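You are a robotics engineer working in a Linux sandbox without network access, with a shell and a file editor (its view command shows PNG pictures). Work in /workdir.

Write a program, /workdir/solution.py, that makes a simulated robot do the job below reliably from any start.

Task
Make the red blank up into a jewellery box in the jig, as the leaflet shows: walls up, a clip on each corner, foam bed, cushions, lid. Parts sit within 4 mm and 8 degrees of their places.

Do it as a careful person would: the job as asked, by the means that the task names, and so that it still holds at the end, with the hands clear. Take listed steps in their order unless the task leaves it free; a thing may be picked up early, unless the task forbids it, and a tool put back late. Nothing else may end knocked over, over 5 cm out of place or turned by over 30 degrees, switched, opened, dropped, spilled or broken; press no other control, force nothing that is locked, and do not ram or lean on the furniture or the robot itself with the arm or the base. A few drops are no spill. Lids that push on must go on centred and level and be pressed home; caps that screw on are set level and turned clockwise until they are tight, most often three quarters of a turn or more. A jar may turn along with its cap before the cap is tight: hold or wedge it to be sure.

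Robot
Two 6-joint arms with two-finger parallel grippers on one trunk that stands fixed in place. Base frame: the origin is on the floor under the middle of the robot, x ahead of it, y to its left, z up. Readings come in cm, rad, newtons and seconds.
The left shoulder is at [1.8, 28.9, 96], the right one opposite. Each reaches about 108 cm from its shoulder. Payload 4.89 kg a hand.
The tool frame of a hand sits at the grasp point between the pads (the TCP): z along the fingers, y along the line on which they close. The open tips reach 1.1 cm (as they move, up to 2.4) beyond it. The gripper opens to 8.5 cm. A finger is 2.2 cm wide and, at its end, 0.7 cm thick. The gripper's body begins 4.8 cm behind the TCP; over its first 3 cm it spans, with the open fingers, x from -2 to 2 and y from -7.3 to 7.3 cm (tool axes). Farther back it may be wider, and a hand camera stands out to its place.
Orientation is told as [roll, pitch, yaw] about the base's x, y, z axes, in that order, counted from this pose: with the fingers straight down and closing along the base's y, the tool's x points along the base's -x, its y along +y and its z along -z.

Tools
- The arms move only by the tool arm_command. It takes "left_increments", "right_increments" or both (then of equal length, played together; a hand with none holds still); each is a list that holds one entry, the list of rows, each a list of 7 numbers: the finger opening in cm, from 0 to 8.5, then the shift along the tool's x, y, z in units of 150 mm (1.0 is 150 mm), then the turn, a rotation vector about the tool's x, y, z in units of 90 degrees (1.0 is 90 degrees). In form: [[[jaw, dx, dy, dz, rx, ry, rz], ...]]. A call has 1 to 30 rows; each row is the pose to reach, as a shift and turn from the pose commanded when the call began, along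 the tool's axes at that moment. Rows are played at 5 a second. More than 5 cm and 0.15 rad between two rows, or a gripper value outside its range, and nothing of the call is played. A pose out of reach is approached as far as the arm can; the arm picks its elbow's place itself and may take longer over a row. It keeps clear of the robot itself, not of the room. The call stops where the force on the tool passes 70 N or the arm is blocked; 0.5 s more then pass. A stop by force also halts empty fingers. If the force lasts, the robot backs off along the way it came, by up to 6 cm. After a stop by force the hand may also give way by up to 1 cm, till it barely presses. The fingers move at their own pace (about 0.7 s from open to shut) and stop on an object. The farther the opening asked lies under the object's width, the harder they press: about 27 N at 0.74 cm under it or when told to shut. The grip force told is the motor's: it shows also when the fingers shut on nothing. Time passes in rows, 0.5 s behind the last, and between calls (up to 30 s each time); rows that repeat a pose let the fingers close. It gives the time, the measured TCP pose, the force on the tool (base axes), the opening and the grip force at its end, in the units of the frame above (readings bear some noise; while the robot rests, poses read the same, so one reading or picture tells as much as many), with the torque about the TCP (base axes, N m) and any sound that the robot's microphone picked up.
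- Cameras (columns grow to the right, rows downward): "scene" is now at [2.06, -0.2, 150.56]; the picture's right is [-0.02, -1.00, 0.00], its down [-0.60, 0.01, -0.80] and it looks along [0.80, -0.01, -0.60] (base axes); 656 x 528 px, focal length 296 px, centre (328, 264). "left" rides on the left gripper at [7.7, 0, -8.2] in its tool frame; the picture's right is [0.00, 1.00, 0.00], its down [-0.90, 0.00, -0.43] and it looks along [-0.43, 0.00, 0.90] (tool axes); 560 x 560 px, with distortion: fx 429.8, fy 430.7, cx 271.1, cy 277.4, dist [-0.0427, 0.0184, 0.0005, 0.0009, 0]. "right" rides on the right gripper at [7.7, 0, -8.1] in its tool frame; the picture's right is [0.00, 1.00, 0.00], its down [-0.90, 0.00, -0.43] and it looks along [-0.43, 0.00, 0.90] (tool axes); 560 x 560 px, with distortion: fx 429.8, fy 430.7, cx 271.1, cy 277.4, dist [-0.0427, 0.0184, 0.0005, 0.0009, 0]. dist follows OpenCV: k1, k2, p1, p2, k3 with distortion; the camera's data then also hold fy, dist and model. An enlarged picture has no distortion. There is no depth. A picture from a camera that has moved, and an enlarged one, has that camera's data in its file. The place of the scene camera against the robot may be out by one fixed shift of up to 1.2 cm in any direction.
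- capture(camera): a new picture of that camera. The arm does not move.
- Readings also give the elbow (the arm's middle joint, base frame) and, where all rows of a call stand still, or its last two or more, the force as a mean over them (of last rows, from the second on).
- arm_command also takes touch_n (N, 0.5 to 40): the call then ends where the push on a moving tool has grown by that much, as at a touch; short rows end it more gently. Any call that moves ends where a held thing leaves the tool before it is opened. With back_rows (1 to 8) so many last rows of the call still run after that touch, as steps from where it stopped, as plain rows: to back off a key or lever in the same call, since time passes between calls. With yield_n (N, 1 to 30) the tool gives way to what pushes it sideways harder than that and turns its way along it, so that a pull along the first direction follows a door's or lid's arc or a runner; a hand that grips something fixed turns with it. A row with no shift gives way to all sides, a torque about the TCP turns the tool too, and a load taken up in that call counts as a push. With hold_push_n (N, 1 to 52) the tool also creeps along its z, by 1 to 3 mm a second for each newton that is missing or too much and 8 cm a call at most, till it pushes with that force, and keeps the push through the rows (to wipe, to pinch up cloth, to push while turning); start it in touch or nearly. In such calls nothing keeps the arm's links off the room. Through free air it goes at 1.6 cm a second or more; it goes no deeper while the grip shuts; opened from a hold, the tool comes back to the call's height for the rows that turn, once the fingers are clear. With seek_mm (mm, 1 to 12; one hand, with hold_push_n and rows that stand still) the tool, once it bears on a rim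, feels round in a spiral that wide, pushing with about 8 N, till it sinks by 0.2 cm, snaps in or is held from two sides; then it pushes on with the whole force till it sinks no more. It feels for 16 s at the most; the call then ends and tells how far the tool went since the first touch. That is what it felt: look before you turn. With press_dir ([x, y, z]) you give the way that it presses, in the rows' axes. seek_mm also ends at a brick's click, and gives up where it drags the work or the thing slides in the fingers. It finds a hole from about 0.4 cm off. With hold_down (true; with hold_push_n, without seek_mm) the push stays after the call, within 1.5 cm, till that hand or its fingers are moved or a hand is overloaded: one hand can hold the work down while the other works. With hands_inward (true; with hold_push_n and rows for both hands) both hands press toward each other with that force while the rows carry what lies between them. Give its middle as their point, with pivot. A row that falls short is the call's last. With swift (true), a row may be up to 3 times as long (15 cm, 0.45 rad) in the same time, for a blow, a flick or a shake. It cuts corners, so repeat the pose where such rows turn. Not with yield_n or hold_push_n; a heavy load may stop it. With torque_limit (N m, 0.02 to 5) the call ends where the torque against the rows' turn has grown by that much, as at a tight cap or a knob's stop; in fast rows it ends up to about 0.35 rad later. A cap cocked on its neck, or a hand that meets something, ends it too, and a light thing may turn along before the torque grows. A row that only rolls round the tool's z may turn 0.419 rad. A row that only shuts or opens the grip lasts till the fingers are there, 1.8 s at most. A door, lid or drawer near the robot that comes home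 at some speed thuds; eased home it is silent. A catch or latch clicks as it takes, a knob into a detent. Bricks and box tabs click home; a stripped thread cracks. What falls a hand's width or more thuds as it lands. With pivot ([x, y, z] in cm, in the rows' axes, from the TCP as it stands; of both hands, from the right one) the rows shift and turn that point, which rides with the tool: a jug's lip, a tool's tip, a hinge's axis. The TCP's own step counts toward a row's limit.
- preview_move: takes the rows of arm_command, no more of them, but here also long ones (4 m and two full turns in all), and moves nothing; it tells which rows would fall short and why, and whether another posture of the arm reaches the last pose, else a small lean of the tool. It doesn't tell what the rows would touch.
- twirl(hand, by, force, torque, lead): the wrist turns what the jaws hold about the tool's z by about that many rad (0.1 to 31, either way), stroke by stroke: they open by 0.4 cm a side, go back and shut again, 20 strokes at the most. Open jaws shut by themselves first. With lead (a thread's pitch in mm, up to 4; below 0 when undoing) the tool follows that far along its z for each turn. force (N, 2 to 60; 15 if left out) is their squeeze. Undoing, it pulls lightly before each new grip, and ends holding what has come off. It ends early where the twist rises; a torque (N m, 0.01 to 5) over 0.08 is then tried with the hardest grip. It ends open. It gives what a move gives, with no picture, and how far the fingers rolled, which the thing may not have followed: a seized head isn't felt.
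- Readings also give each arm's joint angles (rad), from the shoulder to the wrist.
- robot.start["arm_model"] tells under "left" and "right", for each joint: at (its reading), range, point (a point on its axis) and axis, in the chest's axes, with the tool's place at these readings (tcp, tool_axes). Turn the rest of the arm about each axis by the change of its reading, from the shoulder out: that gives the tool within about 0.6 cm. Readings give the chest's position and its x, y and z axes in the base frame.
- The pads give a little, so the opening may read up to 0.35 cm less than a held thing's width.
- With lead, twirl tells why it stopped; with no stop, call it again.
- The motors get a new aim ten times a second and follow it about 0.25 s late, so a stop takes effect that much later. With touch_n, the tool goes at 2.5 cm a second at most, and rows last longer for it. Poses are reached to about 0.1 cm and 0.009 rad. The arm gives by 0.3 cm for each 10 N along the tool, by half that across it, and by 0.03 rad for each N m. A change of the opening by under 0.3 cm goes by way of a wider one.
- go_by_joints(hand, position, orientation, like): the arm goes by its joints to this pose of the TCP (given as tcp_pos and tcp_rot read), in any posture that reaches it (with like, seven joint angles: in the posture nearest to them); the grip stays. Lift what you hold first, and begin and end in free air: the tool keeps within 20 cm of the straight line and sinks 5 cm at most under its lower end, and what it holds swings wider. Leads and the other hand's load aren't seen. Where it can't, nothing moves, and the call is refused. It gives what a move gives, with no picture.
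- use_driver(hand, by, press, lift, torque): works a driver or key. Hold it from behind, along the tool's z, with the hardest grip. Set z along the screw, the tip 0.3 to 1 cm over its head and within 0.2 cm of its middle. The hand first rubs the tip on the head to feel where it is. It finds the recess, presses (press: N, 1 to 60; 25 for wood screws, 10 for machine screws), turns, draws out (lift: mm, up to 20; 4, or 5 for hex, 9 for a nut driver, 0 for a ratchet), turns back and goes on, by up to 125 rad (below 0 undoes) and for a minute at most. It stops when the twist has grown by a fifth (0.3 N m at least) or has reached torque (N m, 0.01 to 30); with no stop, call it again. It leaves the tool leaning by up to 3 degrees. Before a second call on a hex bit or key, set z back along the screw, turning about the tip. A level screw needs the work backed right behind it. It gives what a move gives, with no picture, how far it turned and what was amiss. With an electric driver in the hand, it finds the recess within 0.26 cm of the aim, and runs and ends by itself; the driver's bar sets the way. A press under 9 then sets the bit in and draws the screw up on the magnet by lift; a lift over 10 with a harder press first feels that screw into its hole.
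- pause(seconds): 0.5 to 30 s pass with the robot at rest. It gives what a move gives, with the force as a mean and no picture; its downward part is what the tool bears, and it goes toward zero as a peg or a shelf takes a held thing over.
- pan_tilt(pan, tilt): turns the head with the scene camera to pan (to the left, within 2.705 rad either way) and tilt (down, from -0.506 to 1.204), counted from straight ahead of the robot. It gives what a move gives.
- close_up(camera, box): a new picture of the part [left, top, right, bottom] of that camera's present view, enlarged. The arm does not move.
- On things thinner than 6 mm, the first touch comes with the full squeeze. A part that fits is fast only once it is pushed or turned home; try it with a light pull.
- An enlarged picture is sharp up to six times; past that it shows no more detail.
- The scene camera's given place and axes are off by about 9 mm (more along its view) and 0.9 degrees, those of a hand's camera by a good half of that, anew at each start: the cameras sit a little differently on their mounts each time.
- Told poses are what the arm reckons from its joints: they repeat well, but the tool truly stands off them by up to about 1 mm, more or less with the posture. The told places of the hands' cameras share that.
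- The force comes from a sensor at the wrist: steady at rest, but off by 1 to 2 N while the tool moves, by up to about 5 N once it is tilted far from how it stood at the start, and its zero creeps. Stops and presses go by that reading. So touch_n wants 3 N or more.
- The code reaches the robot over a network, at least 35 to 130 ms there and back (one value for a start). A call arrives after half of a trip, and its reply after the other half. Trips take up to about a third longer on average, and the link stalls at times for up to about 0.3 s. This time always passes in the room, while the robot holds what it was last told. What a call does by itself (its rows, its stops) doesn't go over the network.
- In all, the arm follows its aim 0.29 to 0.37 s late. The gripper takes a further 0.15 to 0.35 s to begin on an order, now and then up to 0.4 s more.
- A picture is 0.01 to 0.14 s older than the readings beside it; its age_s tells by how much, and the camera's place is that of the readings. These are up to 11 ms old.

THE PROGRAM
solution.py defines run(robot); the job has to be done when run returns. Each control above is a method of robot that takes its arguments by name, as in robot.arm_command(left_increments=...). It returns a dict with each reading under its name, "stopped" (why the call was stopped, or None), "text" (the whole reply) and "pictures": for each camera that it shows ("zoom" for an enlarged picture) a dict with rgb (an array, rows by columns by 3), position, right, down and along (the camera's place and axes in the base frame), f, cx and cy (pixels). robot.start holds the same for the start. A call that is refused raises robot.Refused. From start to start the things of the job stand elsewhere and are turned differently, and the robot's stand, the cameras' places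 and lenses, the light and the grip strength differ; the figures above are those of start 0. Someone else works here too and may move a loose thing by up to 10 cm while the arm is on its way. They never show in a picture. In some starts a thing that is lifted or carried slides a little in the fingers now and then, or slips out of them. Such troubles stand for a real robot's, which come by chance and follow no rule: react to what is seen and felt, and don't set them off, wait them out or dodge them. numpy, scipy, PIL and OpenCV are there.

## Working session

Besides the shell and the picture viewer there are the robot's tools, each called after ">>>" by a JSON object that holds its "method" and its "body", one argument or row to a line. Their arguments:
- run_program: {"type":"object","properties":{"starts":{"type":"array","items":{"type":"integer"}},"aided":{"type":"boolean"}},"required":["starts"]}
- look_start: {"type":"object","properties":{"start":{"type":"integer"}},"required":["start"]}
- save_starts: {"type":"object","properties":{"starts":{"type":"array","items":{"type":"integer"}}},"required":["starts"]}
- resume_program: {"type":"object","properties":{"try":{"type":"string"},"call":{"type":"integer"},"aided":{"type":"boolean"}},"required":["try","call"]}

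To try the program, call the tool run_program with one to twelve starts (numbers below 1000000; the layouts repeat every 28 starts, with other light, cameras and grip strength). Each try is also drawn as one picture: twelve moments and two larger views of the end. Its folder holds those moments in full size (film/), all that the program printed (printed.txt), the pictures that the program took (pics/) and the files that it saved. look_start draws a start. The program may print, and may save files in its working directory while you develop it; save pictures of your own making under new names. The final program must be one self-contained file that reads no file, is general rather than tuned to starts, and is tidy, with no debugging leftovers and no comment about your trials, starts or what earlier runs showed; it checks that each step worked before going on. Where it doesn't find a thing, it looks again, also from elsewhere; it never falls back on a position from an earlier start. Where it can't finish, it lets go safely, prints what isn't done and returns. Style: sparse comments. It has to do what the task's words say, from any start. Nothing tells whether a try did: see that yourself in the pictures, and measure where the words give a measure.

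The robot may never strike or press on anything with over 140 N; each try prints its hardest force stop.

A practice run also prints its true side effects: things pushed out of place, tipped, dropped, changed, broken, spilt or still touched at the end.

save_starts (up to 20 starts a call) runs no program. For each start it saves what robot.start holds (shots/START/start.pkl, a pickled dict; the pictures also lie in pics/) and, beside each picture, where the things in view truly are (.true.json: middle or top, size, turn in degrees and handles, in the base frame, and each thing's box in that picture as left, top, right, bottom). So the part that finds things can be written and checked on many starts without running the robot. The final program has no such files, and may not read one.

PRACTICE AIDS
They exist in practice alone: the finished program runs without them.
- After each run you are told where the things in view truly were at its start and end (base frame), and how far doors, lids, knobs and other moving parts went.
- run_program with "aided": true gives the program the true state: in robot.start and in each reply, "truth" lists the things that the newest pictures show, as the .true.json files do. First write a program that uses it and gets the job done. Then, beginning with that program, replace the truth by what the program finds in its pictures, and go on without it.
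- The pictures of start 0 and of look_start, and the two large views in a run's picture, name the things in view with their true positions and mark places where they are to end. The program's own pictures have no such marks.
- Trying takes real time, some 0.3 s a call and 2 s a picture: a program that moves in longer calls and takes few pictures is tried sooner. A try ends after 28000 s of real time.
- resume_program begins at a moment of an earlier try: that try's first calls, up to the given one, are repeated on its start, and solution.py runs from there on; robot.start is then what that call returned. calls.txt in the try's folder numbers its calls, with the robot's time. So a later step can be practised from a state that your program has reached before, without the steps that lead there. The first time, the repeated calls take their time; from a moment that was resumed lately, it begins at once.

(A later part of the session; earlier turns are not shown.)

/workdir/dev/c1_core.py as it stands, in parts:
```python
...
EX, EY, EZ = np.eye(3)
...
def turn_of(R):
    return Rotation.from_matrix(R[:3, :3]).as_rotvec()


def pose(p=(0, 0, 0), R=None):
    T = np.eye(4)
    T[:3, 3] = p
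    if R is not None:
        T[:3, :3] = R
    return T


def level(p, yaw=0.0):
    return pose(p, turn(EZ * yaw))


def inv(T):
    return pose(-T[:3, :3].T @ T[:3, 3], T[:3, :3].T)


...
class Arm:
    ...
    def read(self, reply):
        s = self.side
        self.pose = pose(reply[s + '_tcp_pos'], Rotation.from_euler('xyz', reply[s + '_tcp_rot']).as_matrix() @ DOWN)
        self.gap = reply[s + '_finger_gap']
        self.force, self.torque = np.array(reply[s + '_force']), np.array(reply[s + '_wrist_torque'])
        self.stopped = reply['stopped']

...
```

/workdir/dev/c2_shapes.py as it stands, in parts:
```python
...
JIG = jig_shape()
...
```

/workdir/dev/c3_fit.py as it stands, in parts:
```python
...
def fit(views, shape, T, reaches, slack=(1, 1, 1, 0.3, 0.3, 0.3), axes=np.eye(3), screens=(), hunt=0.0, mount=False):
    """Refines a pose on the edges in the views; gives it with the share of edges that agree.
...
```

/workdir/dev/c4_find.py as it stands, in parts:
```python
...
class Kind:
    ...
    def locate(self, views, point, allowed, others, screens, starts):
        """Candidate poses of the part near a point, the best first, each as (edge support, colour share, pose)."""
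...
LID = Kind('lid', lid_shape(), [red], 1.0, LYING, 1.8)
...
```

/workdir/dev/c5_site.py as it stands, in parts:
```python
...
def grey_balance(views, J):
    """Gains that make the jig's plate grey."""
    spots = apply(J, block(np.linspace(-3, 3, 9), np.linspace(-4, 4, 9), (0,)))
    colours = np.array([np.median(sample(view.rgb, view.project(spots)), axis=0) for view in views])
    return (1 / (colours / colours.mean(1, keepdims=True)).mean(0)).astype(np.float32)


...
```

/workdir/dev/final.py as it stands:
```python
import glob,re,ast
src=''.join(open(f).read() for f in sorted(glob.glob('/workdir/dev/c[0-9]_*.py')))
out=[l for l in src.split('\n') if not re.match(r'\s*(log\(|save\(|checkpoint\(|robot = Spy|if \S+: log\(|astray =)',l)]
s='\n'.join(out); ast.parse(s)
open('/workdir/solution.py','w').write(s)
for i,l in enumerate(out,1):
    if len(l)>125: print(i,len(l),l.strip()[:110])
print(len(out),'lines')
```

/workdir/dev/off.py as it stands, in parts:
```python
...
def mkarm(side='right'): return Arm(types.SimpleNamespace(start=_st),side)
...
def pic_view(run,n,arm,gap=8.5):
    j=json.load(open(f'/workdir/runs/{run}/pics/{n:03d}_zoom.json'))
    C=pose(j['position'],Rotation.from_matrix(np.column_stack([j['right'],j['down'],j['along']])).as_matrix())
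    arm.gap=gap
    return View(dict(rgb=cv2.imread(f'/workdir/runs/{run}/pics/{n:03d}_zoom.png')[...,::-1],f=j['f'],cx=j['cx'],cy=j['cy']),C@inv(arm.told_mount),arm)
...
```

View /workdir/v/a.png

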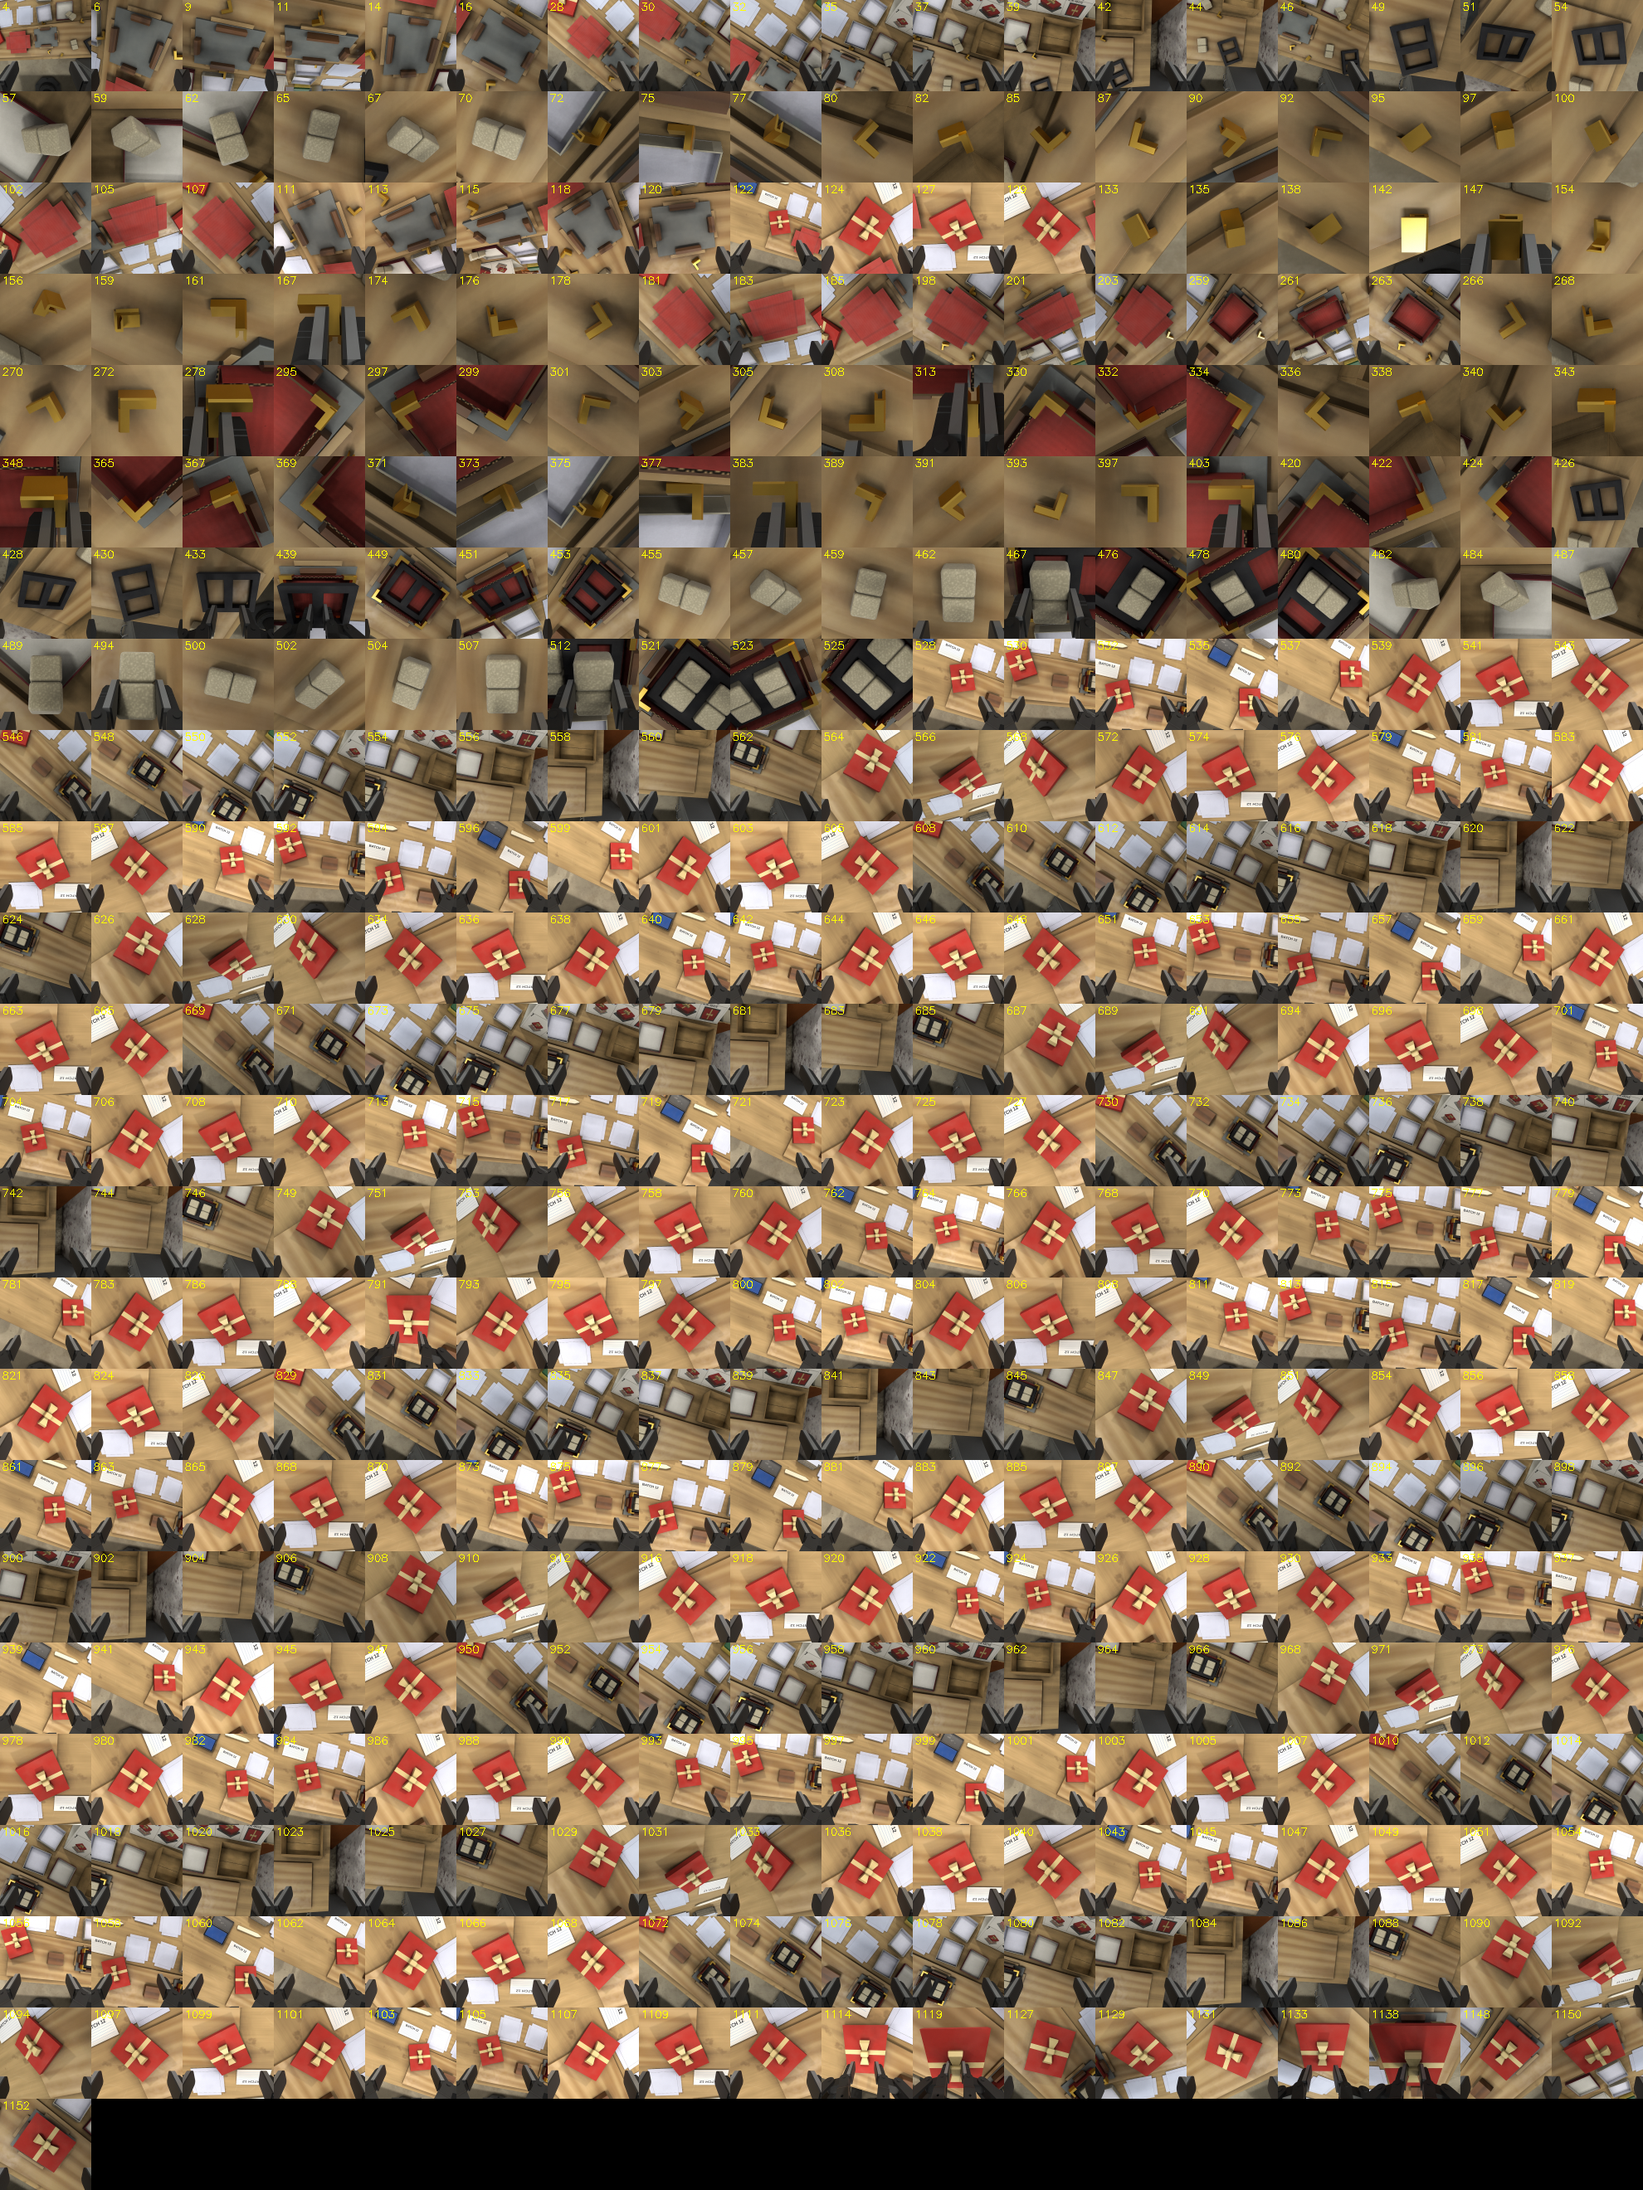

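```bash
cd /workdir/dev; cat > t94.py <<'E'
exec(open('off.py').read())
run='029_start316'
arm=mkarm('left')
vs=[pic_view(run,n,arm) for n in (111,113,115,118,120)]
J0=level((86.22,-11.6,75.0),0.002); slack=(0.15,0.15,0.02,0.001,0.001,0.01)
fits=[]
for ahead in (0,0.8,-0.8,1.6,-1.6,2.4,-2.4):
    T,arm.mount=J0,arm.told_mount@pose(EZ*ahead)
    for hunt in (2.5,1.0,0.0):
        T,agree=fit(vs,JIG,T,[0.4,0.3,0.3,0.2,0.15,0.1,0.1],slack,hunt=hunt,mount=True)
    fits.append((agree,T,arm.mount)); D=inv(arm.told_mount)@arm.mount; print(ahead,agree,T[:3,3],D[:3,3],np.degrees(turn_of(D)))
a,J,m=max(fits,key=lambda f:f[0])
for name,mount,bal in (('told',arm.told_mount,None),('fitted',m,1)):
    arm.mount=mount
    if bal: arm.balance=grey_balance(vs,J); print(arm.balance)
    for ns in ((124,127,129),(539,541,543),(583,585,587)):
        views=[pic_view(run,n,arm) for n in ns]
        found=LID.locate(views,np.array([90.2,29.2,75.7]),lambda p:np.ones(p.shape[:-1],bool),[],[],[])
        print(name,[(round(f[0],2),round(f[1],2),f[2][:3,3]) for f in found[:2]])
E
python3 t94.py; grep -h "inspect lid" /workdir/runs/026_*/log.txt | cut -c1-130 | head -70
```

```text
0 0.55695164 [ 86.454 -11.766  75.007] [ 0.191  0.21  -1.066] [ 0.627 -0.255 -0.004]
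0.8 0.37005875 [ 86.735 -11.255  74.998] [0.088 0.58  0.17 ] [ 1.523 -0.015 -1.093]
-0.8 0.915161 [ 86.334 -11.637  75.052] [ 0.309  0.087 -1.613] [ 0.34  -0.488 -0.156]
1.6 0.35055527 [ 86.706 -12.025  75.006] [ 0.038 -0.251  0.58 ] [-0.489  0.43   0.875]
-1.6 0.9151572 [ 86.334 -11.637  75.052] [ 0.309  0.087 -1.613] [ 0.34  -0.488 -0.156]
2.4 0.30511975 [ 86.929 -10.833  75.   ] [-0.161  0.038  1.299] [-0.111  0.501  0.183]
-2.4 0.9147325 [ 86.334 -11.637  75.051] [ 0.31   0.087 -1.612] [ 0.339 -0.49  -0.156]
told [(np.float64(1.25), np.float64(0.72), array([90.356, 29.061, 75.94 ])), (np.float64(1.21), np.float64(0.72), array([90.27 , 29.22 , 75.947]))]
told [(np.float64(1.32), np.float64(0.72), array([90.44 , 29.077, 75.963])), (np.float64(1.24), np.float64(0.74), array([90.477, 28.991, 75.342]))]
told [(np.float64(1.25), np.float64(0.72), array([90.321, 29.285, 75.98 ])), (np.float64(1.12), np.float64(0.73), array([90.343, 29.248, 75.285]))]
[0.978 0.985 1.039]
fitted [(np.float64(6.97), np.float64(0.8), array([90.418, 29.071, 75.763])), (np.float64(-1.64), np.float64(0.65), array([90.217, 28.267, 74.341]))]
fitted [(np.float64(7.01), np.float64(0.8), array([90.467, 29.126, 75.759])), (np.float64(-1.56), np.float64(0.65), array([90.266, 28.304, 74.31 ]))]
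fitted [(np.float64(6.98), np.float64(0.8), array([90.485, 29.108, 75.759])), (np.float64(-1.57), np.float64(0.64), array([90.241, 29.207, 75.1  ]))]
[106 252s] inspect lid [-1.74 42.558 0.7] [[6.817 0.796 0] [-1.448 0.634 31]] [ERR [-0.01 -0.09 -0.09] 0 -173.0]
[484 1122s] inspect lid [-1.712 42.414 0.802] [[6.854 0.795 0] [-1.339 0.634 31]] [ERR [-0.01 -0.12 -0.09] 0 -173.0]
[502 1160s] inspect lid [-2.017 19.998 2.12] [[6.875 0.796 0] [0.196 0.648 16]] [ERR [0.04 0.07 -0.11] 0 -147.0]
[106 256s] inspect lid [0.211 46.304 0.7] [[6.476 0.799 7] [-1.563 0.655 26]] [ERR [-0.02 -0.05 -0.21] 7 133.0]
[559 1361s] inspect lid [0.311 46.218 0.526] [[6.475 0.802 7] [-1.512 0.657 26]] [ERR [0.03 -0.08 -0.24] 7 133.0]
[580 1404s] inspect lid [-2.1 19.99 2.12] [[6.751 0.801 0] [-1.167 0.66 25]] [ERR [-0.05 0.08 -0.16] 0 -141.0]
[105 232s] inspect lid [-6.735 40.24 0.7] [[6.522 0.796 0] [-1.443 0.631 24]] [ERR [0.03 -0.07 -0.19] 0 108.0]
[485 1125s] inspect lid [-6.696 39.987 0.789] [[6.469 0.796 0] [-1.516 0.64 18]] [ERR [-0.0 -0.07 -0.2] 0 108.0]
[505 1170s] inspect lid [-2.046 19.995 2.12] [[6.823 0.792 0] [-1.521 0.645 25]] [ERR [-0.08 -0.08 -0.19] 0 -143.0]
[106 261s] inspect lid [4.367 38.576 0.7] [[6.619 0.797 0] [-1.127 0.649 33]] [ERR [0.06 0.09 -0.17] 0 171.0]
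[448 1015s] inspect lid [4.294 38.278 0.816] [[6.701 0.798 0] [-1.103 0.649 33]] [ERR [0.09 0.08 -0.2] 0 171.0]
[466 1052s] inspect lid [-1.99 20.001 2.12] [[6.869 0.794 0] [-0.914 0.625 12]] [ERR [-0.05 0.12 -0.17] 0 -145.0]
[482 1087s] inspect lid [1.252 5.687 0.7] [[0.404 0.757 30] [0.42 0.75 33]] [ERR [0.18 0.35 -3.15] 3 97.0]
[488 1104s] inspect lid [6.78 -2.102 0.7] [[0.18 0.421 46] [0.069 0.454 46]] [ERR [8.03 1.45 -2.53] 3 97.0]
[512 1142s] inspect lid [3.001 4.195 0.7] [[4.9 0.793 3] [4.513 0.792 2]] [ERR [-0.11 0.12 -0.13] 3 97.0]
[105 258s] inspect lid [3.866 40.617 0.7] [[6.747 0.801 9] [1.729 0.784 12]] [ERR [-0.08 -0.08 -0.14] 9 -154.0]
[501 1141s] inspect lid [4.05 40.628 0.765] [[6.619 0.801 9] [1.483 0.777 14]] [ERR [-0.03 -0.06 -0.14] 9 -154.0]
[519 1175s] inspect lid [-1.973 20.003 2.12] [[7.134 0.796 0] [-1.049 0.656 18]] [ERR [0.0 -0.04 -0.11] 0 -147.0]
[105 247s] inspect lid [-8.01 43.079 0.7] [[6.704 0.797 11] [2.44 0.79 14]] [ERR [0.01 -0.04 -0.26] 11 -75.0]
[546 1265s] inspect lid [-8.076 43.037 0.743] [[6.754 0.8 10] [5.917 0.797 11]] [ERR [-0.0 -0.01 -0.27] 10 -75.0]
[566 1304s] inspect lid [-1.923 20.008 2.12] [[6.452 0.793 0] [-1.482 0.648 27]] [ERR [-0.07 0.03 -0.29] 0 36.0]
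[105 250s] inspect lid [5.868 44.114 0.7] [[6.541 0.797 6] [6.54 0.797 6]] [ERR [0.04 0.02 -0.28] 6 -83.0]
[555 1280s] inspect lid [6.138 43.951 0.366] [[6.529 0.797 7] [6.529 0.797 7]] [ERR [-0.03 -0.08 -0.26] 6 -83.0]
[573 1314s] inspect lid [-1.931 20.007 2.12] [[6.804 0.796 0] [-1.493 0.645 26]] [ERR [-0.05 0.02 -0.19] 0 -144.0]
[105 242s] inspect lid [-0.017 41.879 0.7] [[6.767 0.794 0] [-1.257 0.667 21]] [ERR [0.04 0.01 -0.17] 0 129.0]
[464 1082s] inspect lid [0.075 41.609 0.786] [[6.955 0.794 0] [-1.222 0.667 21]] [ERR [0.03 -0.01 -0.19] 0 129.0]
[484 1131s] inspect lid [-1.972 20.003 2.12] [[7.136 0.792 0] [-0.483 0.656 24]] [ERR [-0.0 -0.01 -0.17] 0 -147.0]
[105 222s] inspect lid [-2.646 46.077 0.7] [[6.828 0.795 8] [5.392 0.79 9]] [ERR [-0.01 -0.05 -0.2] 8 105.0]
[481 1097s] inspect lid [-2.583 45.98 0.481] [[6.822 0.797 8] [-1.491 0.66 20]] [ERR [0.0 0.01 -0.21] 8 105.0]
[502 1142s] inspect lid [-1.99 20.001 2.12] [[7.124 0.796 0] [-0.885 0.681 33]] [ERR [-0.08 0.06 -0.14] 0 -142.0]
[105 233s] inspect lid [-4.51 41.265 0.7] [[6.658 0.791 0] [-1.549 0.646 15]] [ERR [0.03 -0.02 -0.21] 0 170.0]
[562 1334s] inspect lid [-4.405 41.028 0.752] [[6.657 0.791 0] [-1.27 0.649 16]] [ERR [0.02 0.02 -0.23] 0 170.0]
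[581 1371s] inspect lid [-1.994 20.001 2.12] [[6.684 0.799 0] [-1.395 0.655 25]] [ERR [0.06 -0.05 -0.2] 0 -140.0]
[105 249s] inspect lid [4.339 42.539 0.7] [[6.601 0.788 8] [1.679 0.766 14]] [ERR [0.01 -0.08 -0.27] 8 123.0]
[455 1052s] inspect lid [4.471 42.399 0.486] [[6.629 0.789 8] [1.223 0.768 14]] [ERR [0.03 -0.04 -0.17] 8 123.0]
[475 1098s] inspect lid [-1.937 20.006 2.12] [[6.526 0.796 0] [-0.902 0.688 31]] [ERR [0.03 0.0 -0.14] 0 -150.0]
[106 253s] inspect lid [5.99 44.052 0.7] [[6.151 0.791 7] [6.151 0.791 7]] [ERR [0.08 -0.02 -0.33] 6 -83.0]
[593 1345s] inspect lid [6.203 43.866 0.338] [[6.227 0.79 7] [6.227 0.79 7]] [ERR [0.03 -0.09 -0.32] 6 -83.0]
[611 1380s] inspect lid [-1.979 20.002 2.12] [[6.767 0.793 0] [-1.27 0.677 28]] [ERR [-0.0 0.04 -0.17] 0 -143.0]
```

```bash
cd /workdir/dev; python3 final.py; cd ..; python3 -c "import solution"; grep -n -A22 "def calibrate" solution.py
```

```text
1794 lines
1176:    def calibrate(self, arm, J, slack):
1177-        """Fits the jig and the camera's mount to views from all round, and notes the camera's colour cast."""
1178-        ways = [(0.3, -1.6, 27), (0.15, 0, 27), (0.55, 0, 30), (0.3, 1.6, 27), (0.45, 2.8, 27)]
1179-        poses = [self.sight(arm, J[:3, 3], distance, None, lean, spin) for lean, spin, distance in ways]
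1180-        views = self.views = self.shoot(arm, poses, None, J[:3, 3], 24)
1181-        fits = []
1182-        # The hunt only shifts the outline; its size depends on where the camera sits along its view.
1183-        for ahead in (0, 0.8, -0.8, 1.6, -1.6, 2.4, -2.4):
1184-            T, arm.mount = J, arm.told_mount @ pose(EZ * ahead)
1185-            for hunt in (2.5, 1.0, 0.0):
1186-                T, agree = fit(views, JIG, T, [0.4, 0.3, 0.3, 0.2, 0.15, 0.1, 0.1], slack, hunt=hunt, mount=True)
1187-            fits.append((agree, T, arm.mount))
1188-        agree, J, arm.mount = max(fits, key=lambda f: f[0])
1189-        if agree > 0.6:
1190-            arm.balance = grey_balance(views, J)
1191-            return level(J[:3, 3], yaw_of(J))
1192-        arm.mount = arm.told_mount
1193-
1194-    def place_jig(self, J):
1195-        self.J, self.fixed = J, [(FIXTURE, J), (BEHIND, J)]
1196-
1197-    def park(self, arm):
1198-        self.travel(arm, arm.leaning((50, 1.15 * arm.base[1], 105), 0.2), self.ground(), jaw=8.5)
```

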